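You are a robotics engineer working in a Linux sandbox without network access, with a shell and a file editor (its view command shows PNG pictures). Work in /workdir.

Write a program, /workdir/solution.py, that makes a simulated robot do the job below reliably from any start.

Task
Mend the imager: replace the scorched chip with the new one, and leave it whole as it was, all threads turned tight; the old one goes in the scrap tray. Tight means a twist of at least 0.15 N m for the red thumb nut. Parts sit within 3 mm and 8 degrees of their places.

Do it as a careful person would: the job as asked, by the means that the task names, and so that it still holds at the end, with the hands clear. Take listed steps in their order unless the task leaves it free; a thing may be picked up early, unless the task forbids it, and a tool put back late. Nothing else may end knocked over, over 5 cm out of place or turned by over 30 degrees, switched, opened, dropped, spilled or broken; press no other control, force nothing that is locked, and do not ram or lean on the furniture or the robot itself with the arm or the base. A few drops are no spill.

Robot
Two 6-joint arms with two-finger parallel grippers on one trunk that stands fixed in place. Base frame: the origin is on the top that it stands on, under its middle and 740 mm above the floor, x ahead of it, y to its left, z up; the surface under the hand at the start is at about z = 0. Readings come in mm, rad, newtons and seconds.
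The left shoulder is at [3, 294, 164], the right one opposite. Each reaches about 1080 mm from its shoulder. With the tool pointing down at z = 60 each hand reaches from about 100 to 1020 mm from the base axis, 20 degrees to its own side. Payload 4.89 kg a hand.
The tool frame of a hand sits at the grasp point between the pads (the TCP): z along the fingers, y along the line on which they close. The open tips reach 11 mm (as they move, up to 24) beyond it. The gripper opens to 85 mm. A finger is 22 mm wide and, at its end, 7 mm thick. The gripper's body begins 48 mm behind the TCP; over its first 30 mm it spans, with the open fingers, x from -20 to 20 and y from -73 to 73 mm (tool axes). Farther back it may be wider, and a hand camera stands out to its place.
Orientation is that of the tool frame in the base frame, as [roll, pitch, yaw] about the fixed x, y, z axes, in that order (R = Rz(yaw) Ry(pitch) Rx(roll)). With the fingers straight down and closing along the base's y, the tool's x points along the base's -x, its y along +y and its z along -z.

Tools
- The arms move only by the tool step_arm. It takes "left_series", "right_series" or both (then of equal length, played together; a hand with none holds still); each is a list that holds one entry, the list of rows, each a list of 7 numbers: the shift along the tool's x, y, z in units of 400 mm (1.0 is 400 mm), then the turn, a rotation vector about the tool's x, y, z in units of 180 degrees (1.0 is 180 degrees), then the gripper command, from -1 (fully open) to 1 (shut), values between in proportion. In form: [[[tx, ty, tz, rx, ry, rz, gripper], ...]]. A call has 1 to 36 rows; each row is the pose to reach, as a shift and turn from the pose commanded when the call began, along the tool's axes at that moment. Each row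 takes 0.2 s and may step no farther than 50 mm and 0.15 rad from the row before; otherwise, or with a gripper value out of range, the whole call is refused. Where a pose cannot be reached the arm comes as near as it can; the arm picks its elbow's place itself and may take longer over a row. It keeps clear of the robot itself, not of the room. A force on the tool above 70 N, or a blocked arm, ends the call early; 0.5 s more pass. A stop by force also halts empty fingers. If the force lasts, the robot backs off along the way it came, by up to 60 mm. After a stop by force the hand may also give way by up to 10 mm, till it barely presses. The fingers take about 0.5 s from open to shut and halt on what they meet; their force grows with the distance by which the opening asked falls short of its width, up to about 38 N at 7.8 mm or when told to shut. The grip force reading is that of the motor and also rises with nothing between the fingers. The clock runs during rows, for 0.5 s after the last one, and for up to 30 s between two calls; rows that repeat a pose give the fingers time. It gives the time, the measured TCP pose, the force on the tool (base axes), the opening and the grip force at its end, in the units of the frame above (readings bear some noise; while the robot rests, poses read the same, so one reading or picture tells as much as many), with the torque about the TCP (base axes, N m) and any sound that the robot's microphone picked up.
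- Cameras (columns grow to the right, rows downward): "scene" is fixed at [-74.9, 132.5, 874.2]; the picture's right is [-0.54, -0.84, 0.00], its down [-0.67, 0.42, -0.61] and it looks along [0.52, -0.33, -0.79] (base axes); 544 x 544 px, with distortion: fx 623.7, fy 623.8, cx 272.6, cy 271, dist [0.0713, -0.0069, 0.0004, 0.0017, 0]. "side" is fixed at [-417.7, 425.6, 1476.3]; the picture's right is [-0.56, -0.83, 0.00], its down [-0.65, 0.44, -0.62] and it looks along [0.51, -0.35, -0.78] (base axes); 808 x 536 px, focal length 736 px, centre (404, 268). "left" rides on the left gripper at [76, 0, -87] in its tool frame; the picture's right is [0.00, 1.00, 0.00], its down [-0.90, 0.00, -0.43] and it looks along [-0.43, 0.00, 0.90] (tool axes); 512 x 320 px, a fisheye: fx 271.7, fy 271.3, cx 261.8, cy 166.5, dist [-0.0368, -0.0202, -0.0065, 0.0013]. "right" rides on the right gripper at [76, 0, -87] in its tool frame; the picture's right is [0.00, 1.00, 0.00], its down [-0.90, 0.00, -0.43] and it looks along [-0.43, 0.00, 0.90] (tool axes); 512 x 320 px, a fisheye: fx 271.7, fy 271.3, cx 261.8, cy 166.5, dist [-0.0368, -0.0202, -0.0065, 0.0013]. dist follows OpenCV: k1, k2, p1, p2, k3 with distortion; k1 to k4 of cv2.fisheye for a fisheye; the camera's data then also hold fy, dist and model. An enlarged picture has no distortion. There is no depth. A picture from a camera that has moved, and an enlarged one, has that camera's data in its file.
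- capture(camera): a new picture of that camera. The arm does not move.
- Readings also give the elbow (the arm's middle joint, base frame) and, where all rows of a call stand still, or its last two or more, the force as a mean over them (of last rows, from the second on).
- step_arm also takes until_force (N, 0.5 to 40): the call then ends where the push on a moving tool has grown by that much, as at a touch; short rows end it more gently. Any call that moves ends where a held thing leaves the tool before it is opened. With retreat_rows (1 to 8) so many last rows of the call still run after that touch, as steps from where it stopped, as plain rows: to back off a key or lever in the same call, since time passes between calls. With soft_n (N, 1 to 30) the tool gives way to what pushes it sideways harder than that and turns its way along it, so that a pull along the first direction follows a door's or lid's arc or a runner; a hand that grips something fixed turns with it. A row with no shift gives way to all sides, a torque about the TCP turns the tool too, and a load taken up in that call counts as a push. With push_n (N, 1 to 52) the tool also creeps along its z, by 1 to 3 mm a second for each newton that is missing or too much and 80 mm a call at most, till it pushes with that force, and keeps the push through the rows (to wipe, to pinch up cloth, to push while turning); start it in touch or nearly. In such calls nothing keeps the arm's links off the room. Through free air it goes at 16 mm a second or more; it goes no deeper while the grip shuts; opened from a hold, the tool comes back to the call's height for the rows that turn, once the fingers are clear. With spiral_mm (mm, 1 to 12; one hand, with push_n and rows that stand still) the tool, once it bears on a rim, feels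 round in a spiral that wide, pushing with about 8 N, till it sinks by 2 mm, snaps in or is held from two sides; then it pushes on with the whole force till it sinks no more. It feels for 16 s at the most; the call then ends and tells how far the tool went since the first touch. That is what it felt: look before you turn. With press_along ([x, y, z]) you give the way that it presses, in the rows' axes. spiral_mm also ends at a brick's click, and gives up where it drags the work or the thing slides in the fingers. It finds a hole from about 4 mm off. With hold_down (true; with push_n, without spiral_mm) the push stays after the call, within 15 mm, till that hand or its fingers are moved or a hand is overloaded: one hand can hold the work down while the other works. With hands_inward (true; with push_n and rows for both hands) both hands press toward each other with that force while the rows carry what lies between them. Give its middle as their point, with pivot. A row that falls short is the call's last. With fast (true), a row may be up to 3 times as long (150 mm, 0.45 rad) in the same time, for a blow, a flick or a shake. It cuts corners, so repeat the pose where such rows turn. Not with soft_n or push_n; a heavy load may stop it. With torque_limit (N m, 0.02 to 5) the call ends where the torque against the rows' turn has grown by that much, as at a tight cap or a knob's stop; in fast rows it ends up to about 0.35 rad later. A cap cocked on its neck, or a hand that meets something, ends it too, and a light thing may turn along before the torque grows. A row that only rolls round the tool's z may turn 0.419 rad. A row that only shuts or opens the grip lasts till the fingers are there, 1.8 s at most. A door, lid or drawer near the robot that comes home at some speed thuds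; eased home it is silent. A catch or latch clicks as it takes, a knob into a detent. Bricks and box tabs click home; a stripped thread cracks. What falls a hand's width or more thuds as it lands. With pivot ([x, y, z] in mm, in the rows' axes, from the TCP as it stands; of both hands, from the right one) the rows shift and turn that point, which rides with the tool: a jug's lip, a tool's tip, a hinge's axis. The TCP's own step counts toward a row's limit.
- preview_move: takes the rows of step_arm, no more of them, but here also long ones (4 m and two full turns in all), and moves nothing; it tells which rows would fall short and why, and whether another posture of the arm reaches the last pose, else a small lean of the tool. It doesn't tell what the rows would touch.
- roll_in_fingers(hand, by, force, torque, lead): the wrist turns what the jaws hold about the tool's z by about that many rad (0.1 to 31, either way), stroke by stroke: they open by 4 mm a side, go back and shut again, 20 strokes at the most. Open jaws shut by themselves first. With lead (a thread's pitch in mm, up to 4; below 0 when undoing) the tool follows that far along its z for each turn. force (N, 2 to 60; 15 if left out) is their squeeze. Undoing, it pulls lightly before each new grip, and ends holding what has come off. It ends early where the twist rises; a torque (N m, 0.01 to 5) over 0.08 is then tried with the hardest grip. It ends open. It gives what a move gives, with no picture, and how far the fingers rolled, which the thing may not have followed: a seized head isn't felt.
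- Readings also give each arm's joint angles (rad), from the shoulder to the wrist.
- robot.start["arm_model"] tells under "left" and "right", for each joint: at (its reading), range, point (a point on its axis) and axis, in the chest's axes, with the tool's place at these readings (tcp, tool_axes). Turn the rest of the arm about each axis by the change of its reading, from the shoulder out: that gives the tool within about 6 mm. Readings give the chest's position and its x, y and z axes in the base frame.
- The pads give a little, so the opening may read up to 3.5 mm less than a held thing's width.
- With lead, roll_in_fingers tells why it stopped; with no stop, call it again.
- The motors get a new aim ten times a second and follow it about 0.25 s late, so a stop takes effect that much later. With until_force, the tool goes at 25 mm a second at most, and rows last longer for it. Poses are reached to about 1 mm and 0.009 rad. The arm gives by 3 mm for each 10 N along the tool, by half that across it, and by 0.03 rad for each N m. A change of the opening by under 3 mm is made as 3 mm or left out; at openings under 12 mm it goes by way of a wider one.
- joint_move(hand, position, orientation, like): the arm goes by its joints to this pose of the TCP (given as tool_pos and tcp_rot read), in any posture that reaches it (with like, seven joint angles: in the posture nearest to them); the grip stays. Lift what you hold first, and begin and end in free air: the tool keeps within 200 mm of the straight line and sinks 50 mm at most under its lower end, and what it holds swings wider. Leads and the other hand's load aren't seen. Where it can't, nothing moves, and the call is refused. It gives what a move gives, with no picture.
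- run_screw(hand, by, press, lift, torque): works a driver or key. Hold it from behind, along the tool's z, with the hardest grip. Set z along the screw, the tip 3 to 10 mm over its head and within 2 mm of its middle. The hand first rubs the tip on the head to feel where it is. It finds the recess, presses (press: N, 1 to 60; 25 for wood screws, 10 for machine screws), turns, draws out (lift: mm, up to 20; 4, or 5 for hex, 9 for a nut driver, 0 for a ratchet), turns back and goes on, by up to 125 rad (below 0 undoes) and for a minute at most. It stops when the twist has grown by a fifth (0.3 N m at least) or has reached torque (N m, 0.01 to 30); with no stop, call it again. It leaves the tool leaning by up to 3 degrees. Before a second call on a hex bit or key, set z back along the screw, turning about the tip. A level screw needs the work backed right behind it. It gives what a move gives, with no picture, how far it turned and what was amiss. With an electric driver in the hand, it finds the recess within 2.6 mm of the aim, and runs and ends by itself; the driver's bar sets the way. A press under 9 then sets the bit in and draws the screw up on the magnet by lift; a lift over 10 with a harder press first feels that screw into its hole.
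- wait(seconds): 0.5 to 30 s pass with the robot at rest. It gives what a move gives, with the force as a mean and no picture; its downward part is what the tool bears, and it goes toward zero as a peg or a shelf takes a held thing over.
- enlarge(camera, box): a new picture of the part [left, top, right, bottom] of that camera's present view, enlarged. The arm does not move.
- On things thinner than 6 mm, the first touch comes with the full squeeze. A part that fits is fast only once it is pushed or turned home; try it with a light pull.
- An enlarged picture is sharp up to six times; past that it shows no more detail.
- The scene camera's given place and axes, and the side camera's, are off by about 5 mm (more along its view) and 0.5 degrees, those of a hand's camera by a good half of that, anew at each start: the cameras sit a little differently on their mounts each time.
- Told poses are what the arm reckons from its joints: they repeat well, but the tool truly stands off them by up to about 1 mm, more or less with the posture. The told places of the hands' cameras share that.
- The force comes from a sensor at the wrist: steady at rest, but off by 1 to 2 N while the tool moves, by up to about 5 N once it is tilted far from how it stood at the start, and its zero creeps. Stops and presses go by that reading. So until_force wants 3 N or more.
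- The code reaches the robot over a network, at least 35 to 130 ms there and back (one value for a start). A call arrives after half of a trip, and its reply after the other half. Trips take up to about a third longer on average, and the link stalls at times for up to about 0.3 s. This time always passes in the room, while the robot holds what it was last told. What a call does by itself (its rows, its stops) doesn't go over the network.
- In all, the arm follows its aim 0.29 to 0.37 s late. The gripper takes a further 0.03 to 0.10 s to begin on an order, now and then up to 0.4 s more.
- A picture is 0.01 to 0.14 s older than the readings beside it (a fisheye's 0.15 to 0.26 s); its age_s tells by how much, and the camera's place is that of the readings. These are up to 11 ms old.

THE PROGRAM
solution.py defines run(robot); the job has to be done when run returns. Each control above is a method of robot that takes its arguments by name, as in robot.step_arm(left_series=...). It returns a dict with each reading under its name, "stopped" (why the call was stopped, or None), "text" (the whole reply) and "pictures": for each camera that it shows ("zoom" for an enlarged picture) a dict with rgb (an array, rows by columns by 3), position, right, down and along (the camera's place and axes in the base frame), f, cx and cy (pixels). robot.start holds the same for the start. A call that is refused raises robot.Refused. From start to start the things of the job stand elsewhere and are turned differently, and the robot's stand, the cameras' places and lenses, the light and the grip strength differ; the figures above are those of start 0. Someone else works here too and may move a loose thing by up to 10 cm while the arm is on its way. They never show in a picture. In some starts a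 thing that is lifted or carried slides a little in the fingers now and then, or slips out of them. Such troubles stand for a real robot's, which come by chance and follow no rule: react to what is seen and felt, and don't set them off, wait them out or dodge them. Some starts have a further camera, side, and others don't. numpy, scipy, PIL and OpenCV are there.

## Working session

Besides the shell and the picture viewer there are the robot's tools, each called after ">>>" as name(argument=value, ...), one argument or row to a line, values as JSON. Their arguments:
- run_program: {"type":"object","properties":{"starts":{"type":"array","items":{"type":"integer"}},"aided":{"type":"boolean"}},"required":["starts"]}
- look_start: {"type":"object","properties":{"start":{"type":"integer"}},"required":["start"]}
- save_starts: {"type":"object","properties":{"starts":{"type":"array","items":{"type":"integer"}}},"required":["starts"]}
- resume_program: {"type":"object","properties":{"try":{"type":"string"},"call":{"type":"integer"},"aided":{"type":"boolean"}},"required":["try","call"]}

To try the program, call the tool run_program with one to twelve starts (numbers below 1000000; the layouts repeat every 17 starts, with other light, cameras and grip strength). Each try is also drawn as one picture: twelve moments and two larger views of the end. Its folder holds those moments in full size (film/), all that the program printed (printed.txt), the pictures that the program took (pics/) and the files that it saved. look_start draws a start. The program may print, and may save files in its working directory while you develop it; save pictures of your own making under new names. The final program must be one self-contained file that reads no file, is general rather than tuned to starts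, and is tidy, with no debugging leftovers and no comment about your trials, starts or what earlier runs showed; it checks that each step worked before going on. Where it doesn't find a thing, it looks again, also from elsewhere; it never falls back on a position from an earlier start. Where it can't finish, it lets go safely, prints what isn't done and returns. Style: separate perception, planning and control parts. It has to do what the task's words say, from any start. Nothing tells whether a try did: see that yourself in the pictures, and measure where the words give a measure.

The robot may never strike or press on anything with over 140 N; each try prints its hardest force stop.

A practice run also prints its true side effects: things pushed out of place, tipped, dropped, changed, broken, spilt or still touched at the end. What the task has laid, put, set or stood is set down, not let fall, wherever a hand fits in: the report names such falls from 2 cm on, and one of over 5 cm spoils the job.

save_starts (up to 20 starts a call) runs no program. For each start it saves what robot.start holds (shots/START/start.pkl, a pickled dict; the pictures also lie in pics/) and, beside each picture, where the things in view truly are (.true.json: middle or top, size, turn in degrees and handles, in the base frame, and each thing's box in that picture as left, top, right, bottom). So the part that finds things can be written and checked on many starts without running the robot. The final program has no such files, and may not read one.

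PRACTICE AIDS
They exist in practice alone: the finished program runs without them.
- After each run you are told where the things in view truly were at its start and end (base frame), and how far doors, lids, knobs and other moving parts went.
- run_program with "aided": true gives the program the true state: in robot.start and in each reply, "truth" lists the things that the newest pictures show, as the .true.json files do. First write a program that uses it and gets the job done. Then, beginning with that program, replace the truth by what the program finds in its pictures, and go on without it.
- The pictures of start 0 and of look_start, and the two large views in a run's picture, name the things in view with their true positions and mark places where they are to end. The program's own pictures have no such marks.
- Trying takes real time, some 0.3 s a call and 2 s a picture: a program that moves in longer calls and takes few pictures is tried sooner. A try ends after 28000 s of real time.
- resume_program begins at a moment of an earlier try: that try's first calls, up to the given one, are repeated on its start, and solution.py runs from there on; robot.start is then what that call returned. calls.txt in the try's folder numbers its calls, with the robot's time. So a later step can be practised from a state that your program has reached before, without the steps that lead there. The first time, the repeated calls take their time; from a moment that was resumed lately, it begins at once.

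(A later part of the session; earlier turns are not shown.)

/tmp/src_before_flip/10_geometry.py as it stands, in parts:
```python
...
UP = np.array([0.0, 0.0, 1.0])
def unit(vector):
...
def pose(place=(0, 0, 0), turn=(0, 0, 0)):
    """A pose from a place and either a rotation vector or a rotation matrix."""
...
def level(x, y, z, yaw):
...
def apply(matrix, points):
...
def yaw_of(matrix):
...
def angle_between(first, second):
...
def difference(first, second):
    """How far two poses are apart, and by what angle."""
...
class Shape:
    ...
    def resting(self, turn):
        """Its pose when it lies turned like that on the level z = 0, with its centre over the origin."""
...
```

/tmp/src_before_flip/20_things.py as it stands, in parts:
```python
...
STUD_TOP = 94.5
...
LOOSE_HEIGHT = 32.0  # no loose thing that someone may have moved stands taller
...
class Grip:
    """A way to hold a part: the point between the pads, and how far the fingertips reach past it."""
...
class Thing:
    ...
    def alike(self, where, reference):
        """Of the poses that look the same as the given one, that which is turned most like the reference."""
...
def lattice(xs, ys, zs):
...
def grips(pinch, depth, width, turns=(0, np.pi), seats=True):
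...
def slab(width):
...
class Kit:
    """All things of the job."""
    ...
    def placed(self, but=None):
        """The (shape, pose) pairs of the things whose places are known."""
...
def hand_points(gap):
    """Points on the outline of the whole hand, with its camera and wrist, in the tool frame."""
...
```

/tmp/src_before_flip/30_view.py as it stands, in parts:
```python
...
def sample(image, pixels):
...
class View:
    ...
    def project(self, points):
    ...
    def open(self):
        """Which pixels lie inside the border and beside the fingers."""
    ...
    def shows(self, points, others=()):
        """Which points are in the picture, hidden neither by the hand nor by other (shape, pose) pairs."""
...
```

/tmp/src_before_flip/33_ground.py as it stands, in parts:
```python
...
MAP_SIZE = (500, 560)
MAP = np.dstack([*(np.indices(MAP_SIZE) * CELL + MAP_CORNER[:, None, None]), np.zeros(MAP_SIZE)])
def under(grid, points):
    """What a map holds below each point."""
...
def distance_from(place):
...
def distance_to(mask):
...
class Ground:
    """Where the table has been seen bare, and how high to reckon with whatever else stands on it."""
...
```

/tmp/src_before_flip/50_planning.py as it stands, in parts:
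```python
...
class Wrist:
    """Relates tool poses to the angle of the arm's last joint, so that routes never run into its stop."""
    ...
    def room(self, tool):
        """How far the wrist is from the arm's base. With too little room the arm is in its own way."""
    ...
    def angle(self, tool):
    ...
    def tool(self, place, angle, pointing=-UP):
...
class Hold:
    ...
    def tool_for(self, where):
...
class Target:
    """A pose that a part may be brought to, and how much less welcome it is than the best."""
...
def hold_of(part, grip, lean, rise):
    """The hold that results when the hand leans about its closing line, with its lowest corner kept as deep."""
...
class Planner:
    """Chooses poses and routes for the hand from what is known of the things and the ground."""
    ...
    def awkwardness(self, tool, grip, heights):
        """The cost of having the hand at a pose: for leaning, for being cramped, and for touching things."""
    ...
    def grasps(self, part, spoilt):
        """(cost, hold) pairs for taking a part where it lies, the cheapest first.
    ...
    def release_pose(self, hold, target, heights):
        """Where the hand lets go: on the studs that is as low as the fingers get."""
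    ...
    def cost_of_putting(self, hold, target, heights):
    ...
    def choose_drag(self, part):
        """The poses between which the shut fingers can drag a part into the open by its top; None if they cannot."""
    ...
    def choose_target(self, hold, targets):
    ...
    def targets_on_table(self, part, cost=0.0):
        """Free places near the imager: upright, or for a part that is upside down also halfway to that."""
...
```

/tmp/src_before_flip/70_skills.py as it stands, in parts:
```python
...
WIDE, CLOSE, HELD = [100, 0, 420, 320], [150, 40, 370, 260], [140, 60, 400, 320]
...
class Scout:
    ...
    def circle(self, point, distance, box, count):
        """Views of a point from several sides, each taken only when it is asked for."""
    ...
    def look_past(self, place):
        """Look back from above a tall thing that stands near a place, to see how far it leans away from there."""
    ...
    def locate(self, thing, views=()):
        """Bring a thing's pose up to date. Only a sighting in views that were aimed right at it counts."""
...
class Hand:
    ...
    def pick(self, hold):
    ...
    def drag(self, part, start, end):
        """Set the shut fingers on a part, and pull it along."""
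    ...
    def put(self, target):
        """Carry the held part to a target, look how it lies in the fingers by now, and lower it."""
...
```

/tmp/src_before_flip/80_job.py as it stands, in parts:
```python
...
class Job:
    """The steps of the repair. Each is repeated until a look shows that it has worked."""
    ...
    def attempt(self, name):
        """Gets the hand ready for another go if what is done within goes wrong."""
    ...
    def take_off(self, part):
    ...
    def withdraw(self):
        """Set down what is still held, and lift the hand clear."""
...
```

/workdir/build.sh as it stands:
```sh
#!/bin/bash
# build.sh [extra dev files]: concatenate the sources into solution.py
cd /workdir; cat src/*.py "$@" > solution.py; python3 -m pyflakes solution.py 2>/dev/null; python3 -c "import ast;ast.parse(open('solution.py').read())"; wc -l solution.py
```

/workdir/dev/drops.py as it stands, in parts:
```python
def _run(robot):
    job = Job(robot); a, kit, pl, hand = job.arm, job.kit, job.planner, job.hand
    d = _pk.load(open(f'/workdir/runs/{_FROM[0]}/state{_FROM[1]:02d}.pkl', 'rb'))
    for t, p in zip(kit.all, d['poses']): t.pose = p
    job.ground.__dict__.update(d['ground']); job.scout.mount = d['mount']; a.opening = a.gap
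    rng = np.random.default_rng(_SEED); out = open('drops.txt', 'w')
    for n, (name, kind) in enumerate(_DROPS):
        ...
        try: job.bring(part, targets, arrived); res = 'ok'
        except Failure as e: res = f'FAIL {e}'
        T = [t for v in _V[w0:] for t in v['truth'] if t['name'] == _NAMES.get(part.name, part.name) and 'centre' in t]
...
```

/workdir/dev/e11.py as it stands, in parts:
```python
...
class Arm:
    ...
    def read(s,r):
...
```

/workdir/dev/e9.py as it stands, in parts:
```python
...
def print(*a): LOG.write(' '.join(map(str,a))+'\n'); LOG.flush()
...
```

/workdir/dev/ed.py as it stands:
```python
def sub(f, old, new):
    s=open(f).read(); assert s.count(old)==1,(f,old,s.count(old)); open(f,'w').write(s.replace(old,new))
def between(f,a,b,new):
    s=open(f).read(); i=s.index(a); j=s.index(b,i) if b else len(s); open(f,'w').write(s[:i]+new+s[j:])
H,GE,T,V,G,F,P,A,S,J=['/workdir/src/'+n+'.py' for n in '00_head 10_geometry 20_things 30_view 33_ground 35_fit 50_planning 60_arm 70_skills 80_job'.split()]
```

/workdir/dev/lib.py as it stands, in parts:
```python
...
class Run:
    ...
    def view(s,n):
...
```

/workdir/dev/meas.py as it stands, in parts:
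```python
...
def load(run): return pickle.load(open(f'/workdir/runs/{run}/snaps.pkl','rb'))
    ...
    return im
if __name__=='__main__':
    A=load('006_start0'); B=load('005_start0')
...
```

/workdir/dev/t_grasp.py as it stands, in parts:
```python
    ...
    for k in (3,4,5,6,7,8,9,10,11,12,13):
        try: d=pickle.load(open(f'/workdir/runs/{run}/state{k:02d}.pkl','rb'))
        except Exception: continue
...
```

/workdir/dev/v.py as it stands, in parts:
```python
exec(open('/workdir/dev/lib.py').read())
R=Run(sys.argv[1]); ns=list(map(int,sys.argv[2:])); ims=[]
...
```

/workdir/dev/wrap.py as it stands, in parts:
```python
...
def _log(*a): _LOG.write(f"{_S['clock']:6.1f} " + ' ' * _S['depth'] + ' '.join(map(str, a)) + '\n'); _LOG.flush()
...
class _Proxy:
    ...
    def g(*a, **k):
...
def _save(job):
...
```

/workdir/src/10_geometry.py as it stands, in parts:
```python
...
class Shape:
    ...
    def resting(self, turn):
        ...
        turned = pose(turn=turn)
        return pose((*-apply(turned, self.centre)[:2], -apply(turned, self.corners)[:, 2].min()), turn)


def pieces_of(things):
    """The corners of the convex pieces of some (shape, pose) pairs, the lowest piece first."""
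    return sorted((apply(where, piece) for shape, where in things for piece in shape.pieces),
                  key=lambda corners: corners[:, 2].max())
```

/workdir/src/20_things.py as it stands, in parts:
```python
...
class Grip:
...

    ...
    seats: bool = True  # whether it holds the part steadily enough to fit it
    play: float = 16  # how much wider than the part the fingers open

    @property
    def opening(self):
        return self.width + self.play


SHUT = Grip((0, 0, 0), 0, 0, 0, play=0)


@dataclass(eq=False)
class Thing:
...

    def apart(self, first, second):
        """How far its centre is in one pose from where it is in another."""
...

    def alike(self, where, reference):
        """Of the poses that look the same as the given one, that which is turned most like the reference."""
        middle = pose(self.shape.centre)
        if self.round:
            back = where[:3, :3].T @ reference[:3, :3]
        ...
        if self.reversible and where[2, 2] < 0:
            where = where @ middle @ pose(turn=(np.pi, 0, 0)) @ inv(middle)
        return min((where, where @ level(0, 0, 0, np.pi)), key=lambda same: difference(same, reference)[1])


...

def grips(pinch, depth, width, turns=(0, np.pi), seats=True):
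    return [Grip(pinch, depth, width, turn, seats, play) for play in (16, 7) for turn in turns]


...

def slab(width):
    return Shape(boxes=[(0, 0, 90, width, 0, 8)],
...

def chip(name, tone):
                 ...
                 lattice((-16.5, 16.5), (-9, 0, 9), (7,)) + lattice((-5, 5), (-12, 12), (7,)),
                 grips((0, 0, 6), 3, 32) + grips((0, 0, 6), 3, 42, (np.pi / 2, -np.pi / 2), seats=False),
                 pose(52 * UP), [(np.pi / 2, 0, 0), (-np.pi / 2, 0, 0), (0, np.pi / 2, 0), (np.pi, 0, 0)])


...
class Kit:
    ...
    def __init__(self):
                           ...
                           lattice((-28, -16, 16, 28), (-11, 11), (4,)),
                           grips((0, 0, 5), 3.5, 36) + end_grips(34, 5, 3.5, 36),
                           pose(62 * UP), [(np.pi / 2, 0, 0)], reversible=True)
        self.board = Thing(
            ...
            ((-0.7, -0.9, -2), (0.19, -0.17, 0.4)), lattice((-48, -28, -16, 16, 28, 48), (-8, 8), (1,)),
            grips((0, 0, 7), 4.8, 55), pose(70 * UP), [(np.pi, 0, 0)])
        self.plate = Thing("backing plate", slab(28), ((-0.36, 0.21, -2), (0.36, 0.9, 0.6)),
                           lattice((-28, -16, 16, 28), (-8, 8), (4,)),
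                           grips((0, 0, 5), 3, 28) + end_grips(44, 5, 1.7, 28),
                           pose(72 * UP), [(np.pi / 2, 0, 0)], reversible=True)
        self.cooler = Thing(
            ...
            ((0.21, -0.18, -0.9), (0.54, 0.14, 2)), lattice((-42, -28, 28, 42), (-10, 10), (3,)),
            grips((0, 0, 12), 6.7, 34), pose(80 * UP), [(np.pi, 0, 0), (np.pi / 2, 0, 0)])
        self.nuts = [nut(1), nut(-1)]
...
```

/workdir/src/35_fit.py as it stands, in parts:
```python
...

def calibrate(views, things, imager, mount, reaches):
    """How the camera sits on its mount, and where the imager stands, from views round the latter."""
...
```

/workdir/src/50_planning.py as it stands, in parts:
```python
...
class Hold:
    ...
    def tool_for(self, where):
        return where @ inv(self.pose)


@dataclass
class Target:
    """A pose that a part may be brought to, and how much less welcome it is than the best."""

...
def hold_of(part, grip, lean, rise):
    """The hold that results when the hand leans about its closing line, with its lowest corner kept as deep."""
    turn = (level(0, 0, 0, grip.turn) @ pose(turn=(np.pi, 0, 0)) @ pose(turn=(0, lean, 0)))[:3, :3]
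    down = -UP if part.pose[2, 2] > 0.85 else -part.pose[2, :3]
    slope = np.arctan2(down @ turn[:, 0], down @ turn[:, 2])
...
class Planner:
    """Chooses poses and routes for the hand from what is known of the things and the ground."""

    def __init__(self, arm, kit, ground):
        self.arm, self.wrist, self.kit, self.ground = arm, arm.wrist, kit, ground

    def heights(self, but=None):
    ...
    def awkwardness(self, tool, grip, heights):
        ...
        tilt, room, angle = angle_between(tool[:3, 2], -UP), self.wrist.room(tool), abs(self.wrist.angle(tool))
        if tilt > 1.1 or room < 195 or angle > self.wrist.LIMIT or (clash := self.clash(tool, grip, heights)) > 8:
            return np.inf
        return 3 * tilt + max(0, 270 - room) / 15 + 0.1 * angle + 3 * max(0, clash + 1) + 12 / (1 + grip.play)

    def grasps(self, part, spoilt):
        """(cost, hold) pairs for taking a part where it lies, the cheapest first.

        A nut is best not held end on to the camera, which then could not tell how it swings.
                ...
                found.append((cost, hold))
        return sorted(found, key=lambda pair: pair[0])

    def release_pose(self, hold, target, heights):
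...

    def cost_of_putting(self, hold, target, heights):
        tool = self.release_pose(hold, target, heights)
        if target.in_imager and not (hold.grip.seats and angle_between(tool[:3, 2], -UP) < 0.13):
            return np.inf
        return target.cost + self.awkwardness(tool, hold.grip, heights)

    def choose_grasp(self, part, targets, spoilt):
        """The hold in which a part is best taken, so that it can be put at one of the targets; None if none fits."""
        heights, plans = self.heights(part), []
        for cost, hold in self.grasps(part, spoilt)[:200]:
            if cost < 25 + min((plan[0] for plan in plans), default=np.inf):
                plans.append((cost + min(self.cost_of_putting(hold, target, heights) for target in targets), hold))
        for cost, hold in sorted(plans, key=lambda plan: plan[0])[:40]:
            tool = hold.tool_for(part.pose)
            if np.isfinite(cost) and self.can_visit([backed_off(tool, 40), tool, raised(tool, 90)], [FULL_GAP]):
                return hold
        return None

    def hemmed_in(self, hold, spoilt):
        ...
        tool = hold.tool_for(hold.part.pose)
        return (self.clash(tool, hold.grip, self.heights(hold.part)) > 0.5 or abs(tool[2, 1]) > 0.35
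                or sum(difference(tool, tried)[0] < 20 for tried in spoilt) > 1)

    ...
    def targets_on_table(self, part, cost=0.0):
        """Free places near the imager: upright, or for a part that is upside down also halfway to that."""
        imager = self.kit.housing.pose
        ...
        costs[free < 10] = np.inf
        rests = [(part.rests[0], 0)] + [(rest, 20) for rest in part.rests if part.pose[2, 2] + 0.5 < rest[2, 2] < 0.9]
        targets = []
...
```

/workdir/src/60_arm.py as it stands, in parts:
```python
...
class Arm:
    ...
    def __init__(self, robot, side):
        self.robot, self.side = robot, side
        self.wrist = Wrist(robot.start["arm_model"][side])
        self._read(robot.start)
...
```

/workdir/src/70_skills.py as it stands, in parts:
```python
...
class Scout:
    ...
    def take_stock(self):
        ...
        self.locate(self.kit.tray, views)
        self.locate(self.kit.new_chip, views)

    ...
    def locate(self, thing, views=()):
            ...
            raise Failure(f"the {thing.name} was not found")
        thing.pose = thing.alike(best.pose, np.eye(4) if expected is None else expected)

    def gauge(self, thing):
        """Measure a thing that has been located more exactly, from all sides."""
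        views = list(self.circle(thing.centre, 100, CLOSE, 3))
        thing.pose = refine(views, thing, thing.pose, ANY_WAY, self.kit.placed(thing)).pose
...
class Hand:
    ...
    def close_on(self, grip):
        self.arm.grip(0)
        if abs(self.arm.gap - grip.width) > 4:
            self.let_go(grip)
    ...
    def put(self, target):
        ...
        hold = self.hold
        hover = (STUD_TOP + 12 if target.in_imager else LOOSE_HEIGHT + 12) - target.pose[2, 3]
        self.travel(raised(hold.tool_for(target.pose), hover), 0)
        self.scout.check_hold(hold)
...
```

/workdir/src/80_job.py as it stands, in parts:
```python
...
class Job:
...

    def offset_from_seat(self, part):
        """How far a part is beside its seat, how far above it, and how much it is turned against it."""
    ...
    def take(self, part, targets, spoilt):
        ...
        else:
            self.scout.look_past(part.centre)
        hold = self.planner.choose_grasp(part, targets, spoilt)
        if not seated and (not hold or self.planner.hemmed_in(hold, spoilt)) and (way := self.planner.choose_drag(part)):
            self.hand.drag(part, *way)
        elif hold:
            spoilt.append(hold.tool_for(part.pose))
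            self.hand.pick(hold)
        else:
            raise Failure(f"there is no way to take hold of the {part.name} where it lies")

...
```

```bash
cd /workdir; cat > /tmp/e.py <<'EOF'
exec(open('/workdir/dev/ed.py').read())
sub(GE,'''        return pose((*-apply(turned, self.centre)[:2], -apply(turned, self.corners)[:, 2].min()), turn)
''','''        return pose((*-apply(turned, self.centre)[:2], -apply(turned, self.corners)[:, 2].min()), turn)

    def tipped(self, turn):
        """Its pose when it stands upright on the level z = 0 and is then tipped about a lower edge."""
        pivot = self.corners[apply(pose(turn=turn), self.corners)[:, 2].argmin()]
        return pose(pivot, turn) @ pose(-pivot)

    def turned_over(self, where):
        return where @ pose(self.centre, (np.pi, 0, 0)) @ pose(-self.centre)
''')
sub(T,'''    play: float = 16  # how much wider than the part the fingers open
''','''    play: float = 16  # how much wider than the part the fingers open
    roll: float = 0  # a right angle for a hold by the top and bottom faces
''')
sub(T,'''    def apart(self, first, second):''','''    @property
    def halfway(self):
        """Poses to let it go in if the hand cannot set it upright: so tipped that it falls upright, or a nut lying."""
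        if self.round:
            return [self.rests[1] @ level(0, 0, 0, k * np.pi / 6) for k in range(12)]
        return [self.shape.tipped(side * np.array(turn)) for side in (1, -1) for turn in ((0.9, 0, 0), (0, 1.2, 0))]

    def apart(self, first, second):''')
sub(T,'''        middle = pose(self.shape.centre)
        if self.round:''','''        if self.round:''')
sub(T,'''            where = where @ middle @ pose(turn=(np.pi, 0, 0)) @ inv(middle)
''','''            where = self.shape.turned_over(where)
''')
between(T,'def grips(','def slab(','''def grips(pinch, depth, width, turns=(0, np.pi), seats=True, roll=0):
    return [Grip(pinch, depth, width, turn, seats, play, roll) for play in (16, 7) for turn in turns]


def end_grips(x, z, depth, width):
    return [grip for side in (1, -1) for grip in grips((side * x, 0, z), depth, width, seats=False)]


def face_grips(y, thickness):
    return [grip for side in (1, -1)
            for grip in grips((0, side * y, thickness / 2), 4, thickness, seats=False, roll=np.pi / 2)]


''')
sub(T,'''                 grips((0, 0, 6), 3, 32) + grips((0, 0, 6), 3, 42, (np.pi / 2, -np.pi / 2), seats=False),
''','''                 grips((0, 0, 6), 3, 32) + grips((0, 0, 6), 3, 42, (np.pi / 2, -np.pi / 2), seats=False)
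                 + face_grips(11, 10),
''')
sub(T,'''grips((0, 0, 5), 3.5, 36) + end_grips(34, 5, 3.5, 36),
                           pose(62 * UP), [(np.pi / 2, 0, 0)], reversible=True)''','''grips((0, 0, 5), 3.5, 36) + end_grips(34, 5, 3.5, 36) + face_grips(13, 8),
                           pose(62 * UP), [(np.pi / 2, 0, 0), (0, np.pi / 2, 0)])''')
sub(T,'''            grips((0, 0, 7), 4.8, 55), pose(70 * UP), [(np.pi, 0, 0)])''','''            grips((0, 0, 7), 4.8, 55) + face_grips(23.5, 13), pose(70 * UP), [(np.pi, 0, 0)])''')
sub(T,'''grips((0, 0, 5), 3, 28) + end_grips(44, 5, 1.7, 28),
                           pose(72 * UP), [(np.pi / 2, 0, 0)], reversible=True)''','''grips((0, 0, 5), 3, 28) + end_grips(44, 5, 1.7, 28) + face_grips(9, 8),
                           pose(72 * UP), [(np.pi / 2, 0, 0), (0, np.pi / 2, 0)], reversible=True)''')
sub(T,'''            grips((0, 0, 12), 6.7, 34), pose(80 * UP), [(np.pi, 0, 0), (np.pi / 2, 0, 0)])''','''            grips((0, 0, 12), 6.7, 34) + face_grips(9, 20), pose(80 * UP), [(np.pi, 0, 0), (np.pi / 2, 0, 0)])''')
sub(F,'''def calibrate(views''','''def pads_on_top(views, shape, frame, others):
    """The contact frame's outline looks the same upside down; its top is the face with two rows of pads."""
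    along, pitch, plain = np.arange(-19.5, 19.5, 0.5), 3.0, 0.028
    wave = 4 / len(along) * np.hanning(len(along)) * np.exp(2j * np.pi * along / pitch)

    def ripple(where):
        rows = [apply(where, lattice(along, (y,), (8,))) for y in (-14, -13, -12, 12, 13, 14)]
        shades = [np.log(sample(view.rgb, view.project(row[None]))[0] + 14) for view in views for row in rows
                  if unit(view.eye - row[0]) @ where[:3, 2] > 0.4 and view.shows(row, others).all()]
        return np.mean([norm(wave @ (shade - shade.mean(0))) for shade in shades] or [plain])
    return max((frame, shape.turned_over(frame)), key=ripple)


def calibrate(views''')
sub(P,'''    turn = (level(0, 0, 0, grip.turn) @ pose(turn=(np.pi, 0, 0)) @ pose(turn=(0, lean, 0)))[:3, :3]
''','''    turn = (pose(turn=(np.pi + grip.roll, 0, 0)) @ level(0, 0, 0, -grip.turn) @ pose(turn=(0, lean, 0)))[:3, :3]
''')
sub(P,'''        return where @ inv(self.pose)
''','''        return where @ inv(self.pose)

    def tilt(self, ups):
        """How far the hand leans when the part has such directions of its own upward."""
        return angle_between(ups, -self.pose[2, :3])
''')
sub(P,'''    """Chooses poses and routes for the hand from what is known of the things and the ground."""

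''','''    """Chooses poses and routes for the hand from what is known of the things and the ground."""

    MOST_TILT = 1.12

''')
sub(P,'''        if tilt > 1.1 or room < 195 or angle > self.wrist.LIMIT or (clash := self.clash(tool, grip, heights)) > 8:
            return np.inf
        return 3 * tilt + max(0, 270 - room) / 15 + 0.1 * angle + 3 * max(0, clash + 1) + 12 / (1 + grip.play)
''','''        if tilt > self.MOST_TILT or room < 195 or angle > self.wrist.LIMIT:
            return np.inf
        clash = self.clash(tool, grip, heights)
        touch = 3 * max(0, clash + 1) if clash < 8 else np.inf
        return 3 * tilt + max(0, 270 - room) / 15 + 0.1 * angle + touch + 12 / (1 + grip.play)
''')
sub(P,'''        """(cost, hold) pairs for taking a part where it lies, the cheapest first.
''','''        """(cost, hold) pairs for taking a part where it lies.
''')
sub(P,'''        return sorted(found, key=lambda pair: pair[0])
''','''        return found
''')
between(P,'    def cost_of_putting','        for cost, hold in sorted(plans','''    def cost_of_putting(self, hold, target, heights):
        most_tilt = 0.13 * hold.grip.seats if target.in_imager else self.MOST_TILT
        if hold.tilt(target.pose[2, :3]) >= most_tilt:
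            return np.inf
        return target.cost + self.awkwardness(self.release_pose(hold, target, heights), hold.grip, heights)

    def choose_grasp(self, part, targets, spoilt):
        """The hold in which a part is best taken, so that it can be put at one of the targets; None if none fits."""
        ups, costs = np.array([target.pose[2, :3] for target in targets]), np.array([target.cost for target in targets])

        def promise(grasp):
            tilts = grasp[1].tilt(ups)
            return grasp[0] + np.where(tilts < self.MOST_TILT, costs + 3 * tilts, np.inf).min()

        heights = self.heights(part)
        plans = [(cost + min(self.cost_of_putting(hold, target, heights) for target in targets), hold)
                 for cost, hold in sorted(self.grasps(part, spoilt), key=promise)[:200]]
''')
sub(P,'''        return (self.clash(tool, hold.grip, self.heights(hold.part)) > 0.5 or abs(tool[2, 1]) > 0.35
''','''        return (self.clash(tool, hold.grip, self.heights(hold.part)) > 0.5 or abs(tool[2, 1]) > 0.35 + hold.grip.roll
''')
sub(P,'''"""Free places near the imager: upright, or for a part that is upside down also halfway to that."""''','''"""Free places near the imager: upright, or for a part that has fallen over also halfway to that."""''')
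sub(P,'''[(rest, 20) for rest in part.rests if part.pose[2, 2] + 0.5 < rest[2, 2] < 0.9]''','''[(rest, 20) for rest in part.halfway if part.pose[2, 2] < 0.85]''')
sub(S,'''        thing.pose = thing.alike(best.pose, np.eye(4) if expected is None else expected)
''','''        thing.pose = thing.alike(best.pose, np.eye(4) if expected is None else expected)
        if thing is self.kit.frame and np.any(np.array(difference(thing.pose, expected)) > (3, 0.1)):
            views = list(self.circle(thing.centre, 100, CLOSE, 3))
            thing.pose = pads_on_top(views, thing.shape, thing.pose, self.kit.placed(thing))
''')
sub(S,'''        if abs(self.arm.gap - grip.width) > 4:''','''        if not -4 < self.arm.gap - grip.width < 2:''')
sub(S,'''        hover = (STUD_TOP + 12 if target.in_imager else LOOSE_HEIGHT + 12) - target.pose[2, 3]
''','''        bottom = apply(target.pose, hold.part.shape.corners)[:, 2].min()
        hover = (STUD_TOP if target.in_imager else LOOSE_HEIGHT) + 12 - bottom
''')
sub(J,'''    def offset_from_seat(''','''    def touches_tray(self, part):
        outline = apply(inv(self.kit.tray.pose) @ part.pose, part.shape.outline)
        return np.all(np.abs(outline[:, :2]) < (73, 58), axis=1).any()

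    def offset_from_seat(''')
between(J,'''        else:
            self.scout.look_past(part.centre)''','''        elif hold:''','''        else:
            self.scout.look_past(part.centre)
            if self.touches_tray(part):
                self.scout.locate(self.kit.tray)
        hold = self.planner.choose_grasp(part, targets, spoilt)
        hemmed_in = not seated and (not hold or self.planner.hemmed_in(hold, spoilt))
        if hemmed_in and (way := self.planner.choose_drag(part)):
            self.hand.drag(part, *way)
''')
EOF
python3 /tmp/e.py && ./build.sh; RUNS="025_start7 025_start6 025_start11 025_start16 034_start12 034_start303"; (python3 dev/t_grasp.py /tmp/src_before_flip $RUNS > /tmp/g_old.txt &  python3 dev/t_grasp.py src $RUNS > /tmp/g_new.txt; wait); cat /tmp/g_old.txt; echo; cat /tmp/g_new.txt
```

```text
1803 solution.py
025_start7 3:0/16/z109/t0.0/T1s 4:44/16/z99/t0.0/T1s 5:0/16/z92/t0.0/T1s 6:0/16/z87/t0.0/T1s 7:0/16/z79/t0.0/T3s 8:0/16/z28/t0.1/I1s 9:0/16/z25/t0.0/I1s 10:0/16/z22/t0.0/I1s 11:0/16/z26/t0.0/I1s 12:0/16/z29/t0.0/I1s 13:0/16/z46/t0.0/I2s
025_start6 3:0/16/z109/t0.0/T1s 4:44/16/z99/t0.0/T1s 5:0/16/z92/t0.0/T1s 6:0/16/z87/t0.0/T1s 7:0/16/z79/t0.0/T4s 8:0/16/z32/t0.2/I1s 9:0/7/z28/t0.0/I0sH
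025_start11 3:0/16/z109/t0.0/T1s 4:44/16/z99/t0.0/T1s 5:0/16/z92/t0.0/T1s 6:0/16/z87/t0.0/T1s 7:0/16/z79/t0.0/T3s 8:0/16/z27/t0.0/I1s 9:0/16/z25/t0.0/I1s 10:0/16/z22/t0.0/I0s 11:0/16/z26/t0.0/I1s 12:0/16/z29/t0.0/I1s 13:0/16/z46/t0.0/I2s
025_start16 3:0/16/z109/t0.0/T1s 4:44/16/z99/t0.0/T1s 5:0/16/z92/t0.0/T1s 6:0/16/z87/t0.0/T1s 7:0/16/z79/t0.0/T3s 8:0/16/z27/t0.0/I1s 9:0/16/z25/t0.0/I1s 10:0/16/z22/t0.0/I0s 11:0/16/z26/t0.0/I1s 12:0/16/z29/t0.0/I0s 13:0/16/z46/t0.0/I2s
034_start12 3:0/16/z109/t0.0/T1s 4:44/16/z99/t0.0/T1s 5:0/16/z92/t0.0/T1s 6:0/16/z87/t0.0/T1s 7:0/16/z79/t0.0/T3s 8:0/16/z28/t0.1/I1s 9:0/16/z25/t0.0/I1s 10:0/16/z22/t0.0/I1s 11:0/16/z26/t0.0/I1s 12:0/16/z29/t0.0/I1s 13:0/16/z46/t0.0/I2s
034_start303 3:0/16/z109/t0.0/T1s 4:44/16/z99/t0.0/T1s 5:0/16/z92/t0.0/T1s 6:0/16/z87/t0.0/T1s 7:0/16/z81/t0.4/T2s 8:0/16/z31/t0.2/I1s 9:0/16/z25/t0.0/I1s 10:0/16/z22/t0.0/I1s 11:0/16/z26/t0.0/I1s 12:0/16/z29/t0.0/I1s 13:0/16/z46/t0.0/I2s

025_start7 3:0/16/z109/t0.0/T1s 4:44/16/z99/t0.0/T1s 5:0/16/z92/t0.0/T1s 6:0/16/z87/t0.0/T1s 7:0/16/z79/t0.0/T4s 8:0/16/z28/t0.1/I1s 9:0/16/z25/t0.0/I1s 10:0/16/z22/t0.0/I1s 11:0/16/z26/t0.0/I1s 12:0/16/z29/t0.0/I1s 13:0/16/z46/t0.0/I2s
025_start6 3:0/16/z109/t0.0/T1s 4:44/16/z99/t0.0/T1s 5:0/16/z92/t0.0/T1s 6:0/16/z87/t0.0/T1s 7:0/16/z79/t0.0/T4s 8:0/16/z32/t0.2/I1s 9:0/7/z28/t0.0/I1sH
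025_start11 3:0/16/z109/t0.0/T1s 4:44/16/z99/t0.0/T1s 5:0/16/z92/t0.0/T1s 6:0/16/z87/t0.0/T1s 7:0/16/z79/t0.0/T4s 8:0/16/z27/t0.0/I1s 9:0/16/z25/t0.0/I1s 10:0/16/z22/t0.0/I1s 11:0/16/z26/t0.0/I1s 12:0/16/z29/t0.0/I1s 13:0/16/z46/t0.0/I2s
025_start16 3:0/16/z109/t0.0/T1s 4:44/16/z99/t0.0/T1s 5:0/16/z92/t0.0/T1s 6:0/16/z87/t0.0/T1s 7:0/16/z79/t0.0/T4s 8:0/16/z27/t0.0/I1s 9:0/16/z25/t0.0/I1s 10:0/16/z22/t0.0/I0s 11:0/16/z26/t0.0/I1s 12:0/16/z29/t0.0/I1s 13:0/16/z46/t0.0/I2s
034_start12 3:0/16/z109/t0.0/T1s 4:44/16/z99/t0.0/T1s 5:0/16/z92/t0.0/T1s 6:0/16/z87/t0.0/T1s 7:0/16/z79/t0.0/T4s 8:0/16/z28/t0.1/I1s 9:0/16/z25/t0.0/I1s 10:0/16/z22/t0.0/I1s 11:0/16/z26/t0.0/I1s 12:0/16/z29/t0.0/I1s 13:0/16/z46/t0.0/I2s
034_start303 3:0/16/z109/t0.0/T1s 4:44/16/z99/t0.0/T1s 5:0/16/z92/t0.0/T1s 6:0/16/z87/t0.0/T1s 7:0/16/z81/t0.4/T3s 8:0/16/z31/t0.2/I1s 9:0/16/z25/t0.0/I1s 10:0/16/z22/t0.0/I1s 11:0/16/z26/t0.0/I1s 12:0/16/z29/t0.0/I1s 13:0/16/z46/t0.0/I2s
```

```bash
cd /workdir; cat > dev/t_flip.py <<'EOF'
exec(open('/workdir/dev/lib.py').read())
st=pickle.load(open('/workdir/shots/7/start.pkl','rb'))
class FA: wrist=Wrist(st['arm_model']['right'])
def setup(run='025_start7',k=8):
    d=pickle.load(open(f'/workdir/runs/{run}/state{k:02d}.pkl','rb')); kit=Kit(); g=Ground(FA.wrist.base); g.__dict__.update(d['ground'])
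    for t,p in zip(kit.all,d['poses']): t.pose=p
    pl=Planner(FA,kit,g); pl.can_visit=lambda *a:True
    return kit,pl
def rep(pl,part,tag):
    t0=time.time(); tg=pl.targets_on_table(part); h=pl.choose_grasp(part,tg,[])
    s=f"{part.name:14s} {tag:8s} "
    if h:
        tool=h.tool_for(part.pose); t=pl.choose_target(h,tg); t2=h.tool_for(t.pose)
        s+=f"pinch {h.grip.pinch} w{h.grip.width}+{h.grip.play} tool z{tool[2,3]:.0f} tilt {angle_between(tool[:3,2],-UP):.2f} camz {tool[2,0]:.1f} side {tool[2,1]:.2f} clash {pl.clash(tool,h.grip,pl.heights(part)):.1f} hem {pl.hemmed_in(h,[])} -> tilt {np.degrees(np.arccos(t.pose[2,2])):.0f} tool z{t2[2,3]:.0f} tilt {angle_between(t2[:3,2],-UP):.2f} clash {pl.clash(t2,h.grip,pl.heights(part)):.1f}"
    else: s+='NONE'
    if not h or pl.hemmed_in(h,[]): w=pl.choose_drag(part); s+=f" drag {w and (w[1]-w[0])[:2,3].round()}"
    print(s,f'{time.time()-t0:.0f}s')
if __name__=='__main__':
  for name in ('frame','plate','board','cooler','new_chip','nut'):
    kit,pl=setup(); part=kit.nuts[1] if name=='nut' else getattr(kit,name); home=part.pose
    for tag,turn in (('flip',(np.pi,0,0)),('edge',(np.pi/2,0,0)),('end',(0,np.pi/2 if name!='nut' else 1.4,0))):
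        if tag=='end' and name in('board','cooler') or tag=='edge' and name=='nut' or tag=='flip' and name=='plate': continue
        part.pose=level(*home[:2,3],0,0.4)@part.shape.resting(turn); rep(pl,part,tag)
  R=Run('035_start7')
  for n,name in ((10,'frame'),(18,'new_chip'),(69,'plate')):
    kit,pl=setup(); pl.kit=kit=R.kit(n); rep(pl,getattr(kit,name),f'w{n}')
EOF
python3 dev/t_flip.py
```

```text
contact frame  flip     NONE drag None 1s
contact frame  edge     pinch (0, 13, 4.0) w8+16 tool z52 tilt 0.04 camz 0.0 side -0.00 clash -27.0 hem False -> tilt 52 tool z43 tilt 0.67 clash -10.8 1s
contact frame  end      pinch (0, 0, 5) w36+16 tool z67 tilt 0.37 camz 0.4 side -0.00 clash -41.5 hem False -> tilt 69 tool z65 tilt 0.00 clash -41.4 2s
backing plate  edge     pinch (0, 9, 4.0) w8+16 tool z44 tilt 0.04 camz 0.0 side -0.00 clash -19.0 hem False -> tilt 52 tool z37 tilt 0.67 clash -4.6 1s
backing plate  end      pinch (0, 0, 5) w28+16 tool z69 tilt 0.47 camz 0.5 side -0.00 clash -42.0 hem False -> tilt 69 tool z66 tilt 0.10 clash -41.0 3s
driver board   flip     pinch (0, 0, 7) w55+16 tool z23 tilt 0.84 camz 0.7 side 0.00 clash -1.2 hem False -> tilt 69 tool z56 tilt 1.10 clash -0.3 0s
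driver board   edge     pinch (0, 23.5, 6.5) w13+16 tool z73 tilt 0.04 camz -0.0 side -0.00 clash -47.5 hem False -> tilt 52 tool z61 tilt 0.67 clash -27.2 1s
cooler         flip     pinch (0, 0, 12) w34+16 tool z24 tilt 0.94 camz 0.8 side 0.00 clash -1.3 hem False -> tilt 69 tool z53 tilt 1.00 clash -5.5 0s
cooler         edge     pinch (0, 9, 10.0) w20+16 tool z47 tilt 0.04 camz 0.0 side -0.00 clash -22.0 hem False -> tilt 52 tool z43 tilt 0.67 clash -7.7 1s
new chip       flip     pinch (0, 0, 6) w32+16 tool z28 tilt 0.84 camz -0.7 side 0.00 clash 0.6 hem True -> tilt 69 tool z22 tilt 1.10 clash -1.9 drag None 1s
new chip       edge     pinch (0, 0, 6) w42+16 tool z33 tilt 1.07 camz 0.9 side -0.00 clash -12.7 hem False -> tilt 0 tool z21 tilt 0.50 clash 4.5 2s
new chip       end      pinch (0, 0, 6) w32+16 tool z44 tilt 0.37 camz 0.4 side -0.00 clash -17.7 hem False -> tilt 69 tool z43 tilt 0.00 clash -19.6 2s
thumb nut      flip     NONE drag None 1s
thumb nut      end      pinch (0, 0, 27) w22+16 tool z32 tilt 0.60 camz 0.6 side -0.00 clash -5.9 hem False -> tilt 0 tool z35 tilt 0.80 clash -10.2 5s
contact frame  w10      NONE drag None 0s
new chip       w18      pinch (0, 0, 6) w42+16 tool z43 tilt 0.80 camz 0.7 side -0.01 clash 7.3 hem True -> tilt 0 tool z27 tilt 0.10 clash -3.8 drag None 1s
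backing plate  w69      pinch (44, 0, 5) w28+16 tool z87 tilt 0.01 camz -0.0 side -0.00 clash -38.2 hem False -> tilt 0 tool z27 tilt 0.00 clash -3.3 1s
```

```bash
cd /workdir; cat > /tmp/t.py <<'EOF'
__name__='x'; exec(open('/workdir/dev/t_flip.py').read())
for name in ('frame','nut'):
    kit,pl=setup(); part=kit.nuts[1] if name=='nut' else getattr(kit,name); home=part.pose
    part.pose=level(*home[:2,3],0,0.4)@part.shape.resting((np.pi,0,0)); print(P(part.pose), pl.wrist.base)
    G=pl.grasps(part,[]); tg=pl.targets_on_table(part); H=pl.heights(part)
    ups=np.array([t.pose[2,:3] for t in tg])
    ok=[(c,h) for c,h in G if h.tilt(ups).min()<1.12]; print(len(G),len(ok), max(angle_between(h.tool_for(part.pose)[:3,2],-UP) for c,h in G))
    for c,h in sorted(ok,key=lambda p:p[0])[:200:25]:
        tool=h.tool_for(part.pose); T=[t for t in tg if h.tilt(t.pose[2,:3])<1.12]
        print(f"{c:.1f}",h.grip.pinch,f"{angle_between(tool[:3,2],-UP):.2f} cam {tool[2,0]:.1f}",len(T),min(round(pl.clash(h.tool_for(t.pose),h.grip,H),1) for t in T),min(pl.cost_of_putting(h,t,H) for t in T))
EOF
python3 /tmp/t.py
```

```text
[426.2 -591.6 8.0 yaw 23 tilt 180.0] [  60. -420.]
288 0 0.4415926535897928
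[98.2 -148.3 32.0 yaw 23 tilt 180.0] [  60. -420.]
650 42 0.7415926535897936
8.7 (0, 0, 27) 0.64 cam 0.6 36 41.7 inf
11.7 (0, 0, 27) 0.64 cam 0.6 36 41.2 inf
```

```bash
cd /workdir; cat > /tmp/t.py <<'EOF'
__name__='x'; exec(open('/workdir/dev/t_flip.py').read())
R=Run('035_start7'); kit,pl=setup(); pl.kit=kit=R.kit(10); part=kit.frame; H=pl.heights(part)
print(P(part.pose),P(kit.tray.pose), P(inv(kit.tray.pose)@part.pose), apply(inv(kit.tray.pose)@part.pose,part.shape.corners).round())
out=[]
for grip,lean,rise in itertools.product(part.grips,np.arange(-31,32)/10,(0,1.5,3)):
    h=hold_of(part,grip,lean,rise); tool=h.tool_for(part.pose); t=angle_between(tool[:3,2],-UP)
    if t<1.12:
        pts=apply(tool,hand_points(grip.opening+3)); d=under(H,pts)-pts[:,2]
        out.append((round(pl.clash(tool,grip,H),1),grip.pinch,grip.play,round(t,2),round(pl.wrist.room(tool)),round(pl.wrist.angle(tool),1),hand_points(grip.opening+3)[d.argmax()].round().tolist(),under(H,pts)[d.argmax()]))
for o in sorted(out)[:8]: print(o)
EOF
python3 /tmp/t.py
```

```text
[409.7 -229.1 18.2 yaw -32 tilt 51.3] [386.3 -263.8 -0.0 yaw -32 tilt 0.0] [1.7 41.9 18.2 yaw 0 tilt 51.3] [[-43.  30.   4.]
 [-43.  24.   9.]
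 [-43.  53.  32.]
 [-43.  47.  37.]
 [ 47.  31.   4.]
 [ 47.  24.   9.]
 [ 47.  53.  32.]
 [ 47.  47.  37.]]
(np.float64(8.9), (34, 0, 5), 7, np.float64(0.89), 269, np.float64(-3.1), [-12.0, 37.0, 3.0], np.float32(13.700007))
(np.float64(9.5), (34, 0, 5), 7, np.float64(0.9), 248, np.float64(-3.0), [-22.0, 58.0, -42.0], np.float32(24.999992))
(np.float64(9.9), (34, 0, 5), 7, np.float64(0.89), 269, np.float64(0.0), [12.0, -37.0, 5.0], np.float32(13.700007))
(np.float64(10.1), (34, 0, 5), 7, np.float64(0.9), 248, np.float64(0.1), [12.0, -37.0, 5.0], np.float32(13.700007))
(np.float64(11.9), (-34, 0, 5), 7, np.float64(0.9), 195, np.float64(0.1), [-8.0, -37.0, 10.0], np.float32(13.700007))
(np.float64(12.0), (-34, 0, 5), 7, np.float64(0.9), 195, np.float64(-3.0), [7.0, 37.0, 10.0], np.float32(13.700007))
(np.float64(12.0), (34, 0, 5), 7, np.float64(0.89), 270, np.float64(-3.1), [22.0, 61.0, -42.0], np.float32(24.999992))
(np.float64(12.0), (34, 0, 5), 7, np.float64(0.89), 270, np.float64(0.0), [-22.0, -61.0, -42.0], np.float32(24.999992))
```

```bash
cd /workdir; sed -i 's/    if t<1.12:/    if t<1.12 and grip.roll:/' /tmp/t.py; python3 /tmp/t.py | tail -8 | sed 's/np.float[0-9]*//g'
```

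```text
((72.0), (0, -13, 4.0), 7, (0.79), 573, (-2.2), [-20.0, -73.0, -49.0], (96.0))
((72.0), (0, -13, 4.0), 16, (0.79), 573, (-2.2), [-20.0, -73.0, -49.0], (96.0))
((74.2), (0, -13, 4.0), 7, (0.79), 575, (-2.2), [-20.0, -73.0, -59.0], (108.0))
((74.2), (0, -13, 4.0), 16, (0.79), 575, (-2.2), [-20.0, -73.0, -59.0], (108.0))
((75.3), (0, -13, 4.0), 7, (0.79), 574, (-2.2), [-20.0, -73.0, -59.0], (108.0))
((75.3), (0, -13, 4.0), 16, (0.79), 574, (-2.2), [-20.0, -73.0, -59.0], (108.0))
((93.4), (0, 13, 4.0), 7, (0.9), 600, (-2.2), [42.0, -50.0, -300.0], (280.0))
((93.4), (0, 13, 4.0), 16, (0.9), 600, (-2.2), [42.0, -50.0, -300.0], (280.0))
```

```bash
cd /workdir; cat > /tmp/e.py <<'EOF'
exec(open('/workdir/dev/ed.py').read())
between(P,'    def targets_on_table',None,'''    def stages(self, part, place, heights):
        """The (pose, cost) pairs in which a part may be put at a place on the table.

        One that has fallen over may be put halfway upright, and one that is upside down may be
        moved as it is to where the hand has room to lean over and turn it.
        """
        stages = [(place @ part.rests[0], 0)]
        if part.pose[2, 2] < 0.85:
            stages += [(place @ rest, 8 + 12 * part.round) for rest in part.halfway]
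        if part.pose[2, 2] < -0.5 and norm((part.centre - place[:3, 3])[:2]) > 60:
            where = place @ part.shape.turned_over(part.rests[0])
            holds = [hold_of(part, grip, lean, 3) for grip in part.grips[:2] for lean in (2.1, -2.1)]
            stages.append((where, 40 + min(self.awkwardness(h.tool_for(where), h.grip, heights) for h in holds)))
        return stages

    def targets_on_table(self, part, cost=0.0):
        """Free places near the imager."""
        imager, heights = self.kit.housing.pose, self.heights(part)
        free = distance_to((heights > 0) | self.ground.barred) - part.shape.radius
        reach = distance_from(self.wrist.base)
        costs = (distance_from(imager[:3, 3]) + 8 * np.maximum(0, 30 - free) + 4 * np.maximum(0, 290 - reach)
                 + 4 * np.maximum(0, reach - 620) + 8 * np.maximum(0, 130 - distance_to(self.ground.tall))) / 200
        costs[free < 10] = np.inf
        targets = []
        for _ in range(3):
            cell = np.unravel_index(costs.argmin(), MAP_SIZE)
            for turn in np.arange(-5, 7) * np.pi / 6:
                targets += [Target(where, cost + costs[cell] + detour + 0.2 * abs(turn) * (not part.round))
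                            for where, detour in self.stages(part, level(*MAP[cell], yaw_of(imager) + turn), heights)]
            costs[distance_from(MAP[cell]) < 90] = np.inf
        return targets
''')
EOF
python3 /tmp/e.py; cat > /tmp/t.py <<'EOF'
__name__='x'; exec(open('/workdir/dev/t_flip.py').read())
for run in ('025_start7','034_start12','025_start16'):
  for name in ('frame','board','cooler','new_chip','nut'):
    kit,pl=setup(run); part=kit.nuts[1] if name=='nut' else getattr(kit,name); home=part.pose
    part.pose=level(*home[:2,3],0,0.4)@part.shape.resting((np.pi,0,0)); s=f'{run} {name}:'
    for step in range(5):
        tg=pl.targets_on_table(part); h=pl.choose_grasp(part,tg,[])
        if not h: s+=' NONE'; break
        tool=h.tool_for(part.pose); t=pl.choose_target(h,tg); t2=h.tool_for(t.pose); H=pl.heights(part)
        s+=f" | x{h.grip.pinch[0]} {angle_between(tool[:3,2],-UP)*np.sign(tool[2,0]):.1f}/c{pl.clash(tool,h.grip,H):.0f} {angle_between(t2[:3,2],-UP)*np.sign(t2[2,0]):.1f}/c{pl.clash(t2,h.grip,H):.0f} ->{np.degrees(np.arccos(t.pose[2,2])):.0f}"
        part.pose=t.pose
        if t.pose[2,2]>0.3: break
    print(s,flush=True)
EOF
python3 /tmp/t.py
```

```text
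025_start7 frame: | x0 0.0/c-1 0.0/c-1 ->180 | x0 1.0/c-1 -0.9/c-19 ->69
025_start7 board: | x0 0.8/c-1 -1.1/c-0 ->69
025_start7 cooler: | x0 0.9/c-1 -1.0/c-5 ->69
025_start7 new_chip: | x0 -0.8/c1 1.1/c-2 ->69
025_start7 nut: | x0 0.0/c-2 0.0/c-2 ->180 | x0 1.0/c-0 -0.7/c1 ->80 | x0 0.5/c-6 -0.9/c-1 ->0
034_start12 frame: | x0 0.0/c-1 0.0/c-1 ->180 | x0 1.0/c-1 -0.9/c-14 ->69
034_start12 board: | x0 0.0/c-1 0.0/c-1 ->180 | x0 1.0/c-1 -0.9/c-29 ->69
034_start12 cooler: | x0 -0.8/c4 1.1/c-13 ->69
034_start12 new_chip: | x0 1.0/c2 -0.9/c4 ->69
034_start12 nut: | x0 0.0/c-2 0.0/c-2 ->180 | x0 1.0/c-0 -0.7/c1 ->80 | x0 0.5/c-6 -0.9/c-1 ->0
025_start16 frame: | x-34 0.8/c4 -1.1/c-6 ->69
025_start16 board: | x0 0.0/c-1 0.0/c-1 ->180 | x0 0.9/c-1 -1.0/c-14 ->69
025_start16 cooler: | x0 1.0/c-1 -0.9/c-15 ->69
025_start16 new_chip: | x0 0.1/c-2 0.1/c-2 ->180 | x0 1.0/c-1 -0.9/c3 ->69
025_start16 nut: | x0 0.0/c-2 0.0/c-2 ->180 | x0 1.0/c-0 -0.7/c1 ->80 | x0 0.5/c-5 -0.9/c-1 ->0
```

```bash
cd /workdir; cat > dev/flips.py <<'EOF'
def _run(robot):
    job = Job(robot); a, kit, pl, hand = job.arm, job.kit, job.planner, job.hand
    d = _pk.load(open(f'/workdir/runs/{_FROM[0]}/state{_FROM[1]:02d}.pkl', 'rb'))
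    for t, p in zip(kit.all, d['poses']): t.pose = p
    job.ground.__dict__.update(d['ground']); job.scout.mount = d['mount']; a.opening = a.gap
    out = open('drops.txt', 'w')
    def once(part, rests, ready=False):
        def targets(p):
            up = [t for t in pl.targets_on_table(p) if t.pose[2, 2] > 0.99]
            if ready:
                holds = [hold_of(p, g, l, 0) for g in p.grips[:2] for l in (1.0, -1.0)]; H = pl.heights(p)
                return [Target(t.pose, t.cost + min(pl.awkwardness(h.tool_for(t.pose), h.grip, H) for h in holds)) for t in up]
            return [Target(t.pose @ r, t.cost) for t in up for r in rests]
        for _ in range(3):
            with job.attempt('setup'):
                if not hand.hold:
                    job.scout.locate(part); h = pl.choose_grasp(part, targets(part), [])
                    if not h: return False
                    hand.pick(h)
                hand.put(pl.choose_target(hand.hold, targets(part))); return True
    for n, (name, kinds) in enumerate(_FLIPS):
        part = kit.nuts[1] if name == 'nut' else getattr(kit, name); R = part.shape.resting
        try:
            for kind in kinds.split():
                rests = {'flip': [R((0, s * (np.pi - 1.25), 0)) for s in (1, -1)], 'end': [R((0, s * np.pi / 2, 0)) for s in (1, -1)],
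                         'edge': [R((s * np.pi / 2, 0, 0)) for s in (1, -1)], 'lie': part.halfway, 'over': [R((np.pi, 0, 0))]}[kind]
                _log(f'== SETUP {n} {name} {kind} call {_S["calls"]}')
                if not once(part, rests):
                    once(part, rests, True); once(part, rests)
        except Failure as e: out.write(f'{n} setup failed {e}\n')
        _log(f'== RIGHT {n} {name} call {_S["calls"]}'); t0, w0 = _S['clock'], len(_V); _S['step'] = 20 + n; _save(job)
        try: job.take_off(part); res = 'ok'
        except Failure as e: res = f'FAIL {e}'
        T = [min(c, key=lambda t: norm(t['centre'] - part.centre)) for v in _V[w0:] if (c := [t for t in v['truth'] if t['name'] == _NAMES.get(part.name, part.name) and 'centre' in t])]
        out.write(f"{n} {name} {kinds} w{w0} {res} {_S['clock'] - t0:.0f}s tilts {[k for k, _ in itertools.groupby(t['tilt'] for t in T)]} ended {T and T[-1]['centre']}\n"); out.flush()
        if hand.hold: job.withdraw()
    job.withdraw()
EOF
grep "== 8" runs/034_start12/log.txt runs/034_start221/log.txt runs/034_start6/log.txt; cat > /tmp/extra.py <<'EOF'
_FROM=('034_start6',8)
_FLIPS=[('frame','flip'),('new_chip','flip'),('cooler','flip'),('board','flip'),('nut','lie over'),('plate','end edge'),('frame','end edge'),('new_chip','edge')]
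EOF
./build.sh dev/wrap.py dev/flips.py /tmp/extra.py; sed -n '268,284p' runs/034_start6/calls.txt | cut -c1-100
```

```text
runs/034_start12/log.txt: 576.2 == 8 fit the new chip call 302
runs/034_start221/log.txt: 500.1 == 8 fit the new chip call 286
runs/034_start6/log.txt: 520.3 == 8 fit the new chip call 283
1939 solution.py
268 500.3 s preview_move
269 503.9 s step_arm
270 503.9 s enlarge
271 505.5 s step_arm
272 509.1 s step_arm
273 510.4 s step_arm
274 511.9 s step_arm
275 512.0 s preview_move
276 514.0 s step_arm
277 514.1 s enlarge
278 514.4 s preview_move
279 515.9 s step_arm
280 516.0 s enlarge
281 516.1 s preview_move
282 520.3 s step_arm
283 520.4 s enlarge
284 520.7 s preview_move
```

>>> resume_program(
  try="034_start6",
  call=283,
  aided=true,
)

```text
start 6: the program ran to its end; ended at 521 s after 1 calls; force stops 0; side effects: none; picture: runs/036_start6/film.png
truly, at the start (base frame, mm): new chip middle [250.0, -391.0, 11.0], turned 85.0 degrees; chip driver board middle [242.0, -112.0, 76.0], turned -45.0 degrees; backing plate middle [242.0, -112.0, 76.0], turned -45.0 degrees; finned chip cooler middle [242.0, -112.0, 90.0], turned -45.0 degrees; red thumb nut middle [216.0, -86.0, 101.0], turned -45.0 degrees; red thumb nut middle [268.0, -138.0, 101.0], turned -45.0 degrees; scorched chip middle [242.0, -112.0, 57.0], turned -45.0 degrees; scrap tray top [449.0, -237.0, 4.0], turned -45.0 degrees; imager leaflet middle [478.0, 73.0, 133.0], turned -52.0 degrees; scrap tray middle [449.0, -237.0, 13.0], turned -45.0 degrees
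truly, at the end (base frame, mm): new chip middle [250.0, -391.0, 11.0], turned 85.0 degrees; contact frame middle [454.0, -396.0, 4.0], turned -45.0 degrees; chip driver board middle [352.0, -448.0, 7.0], turned -45.0 degrees; backing plate middle [338.0, -314.0, 4.0], turned -45.0 degrees; finned chip cooler middle [200.0, 60.0, 10.0], turned -45.0 degrees; red thumb nut middle [318.0, -228.0, 16.0], turned -25.0 degrees; red thumb nut middle [122.0, -135.0, 16.0], turned 5.0 degrees; scorched chip middle [450.0, -237.0, 9.0], turned 15.0 degrees; scrap tray top [449.0, -237.0, 4.0], turned -45.0 degrees; scrap tray middle [449.0, -237.0, 13.0], turned -45.0 degrees; chip carrier middle [227.0, -350.0, 6.0], turned -47.0 degrees; imager leaflet middle [478.0, 73.0, 133.0], turned -52.0 degrees
every row is in reach" in self.robot.preview_move(**self._series(rows))["text"]
                                      ~~~~~~~~~~~~~~~~~~~~~~~^^^^^^^^^^^^^^^^^^^^^^
  File "solution.py", line 1834, in call
    r = (_HOOK and _HOOK(s._r, n, k)) or getattr(s._r, n)(**k); _S['calls'] += 1
                                         ~~~~~~~~~~~~~~~~^^^^^
           ~~~~~~~~~~~~^^
Refused: -1.0070588235294116 is not a number from -1 to 1
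```

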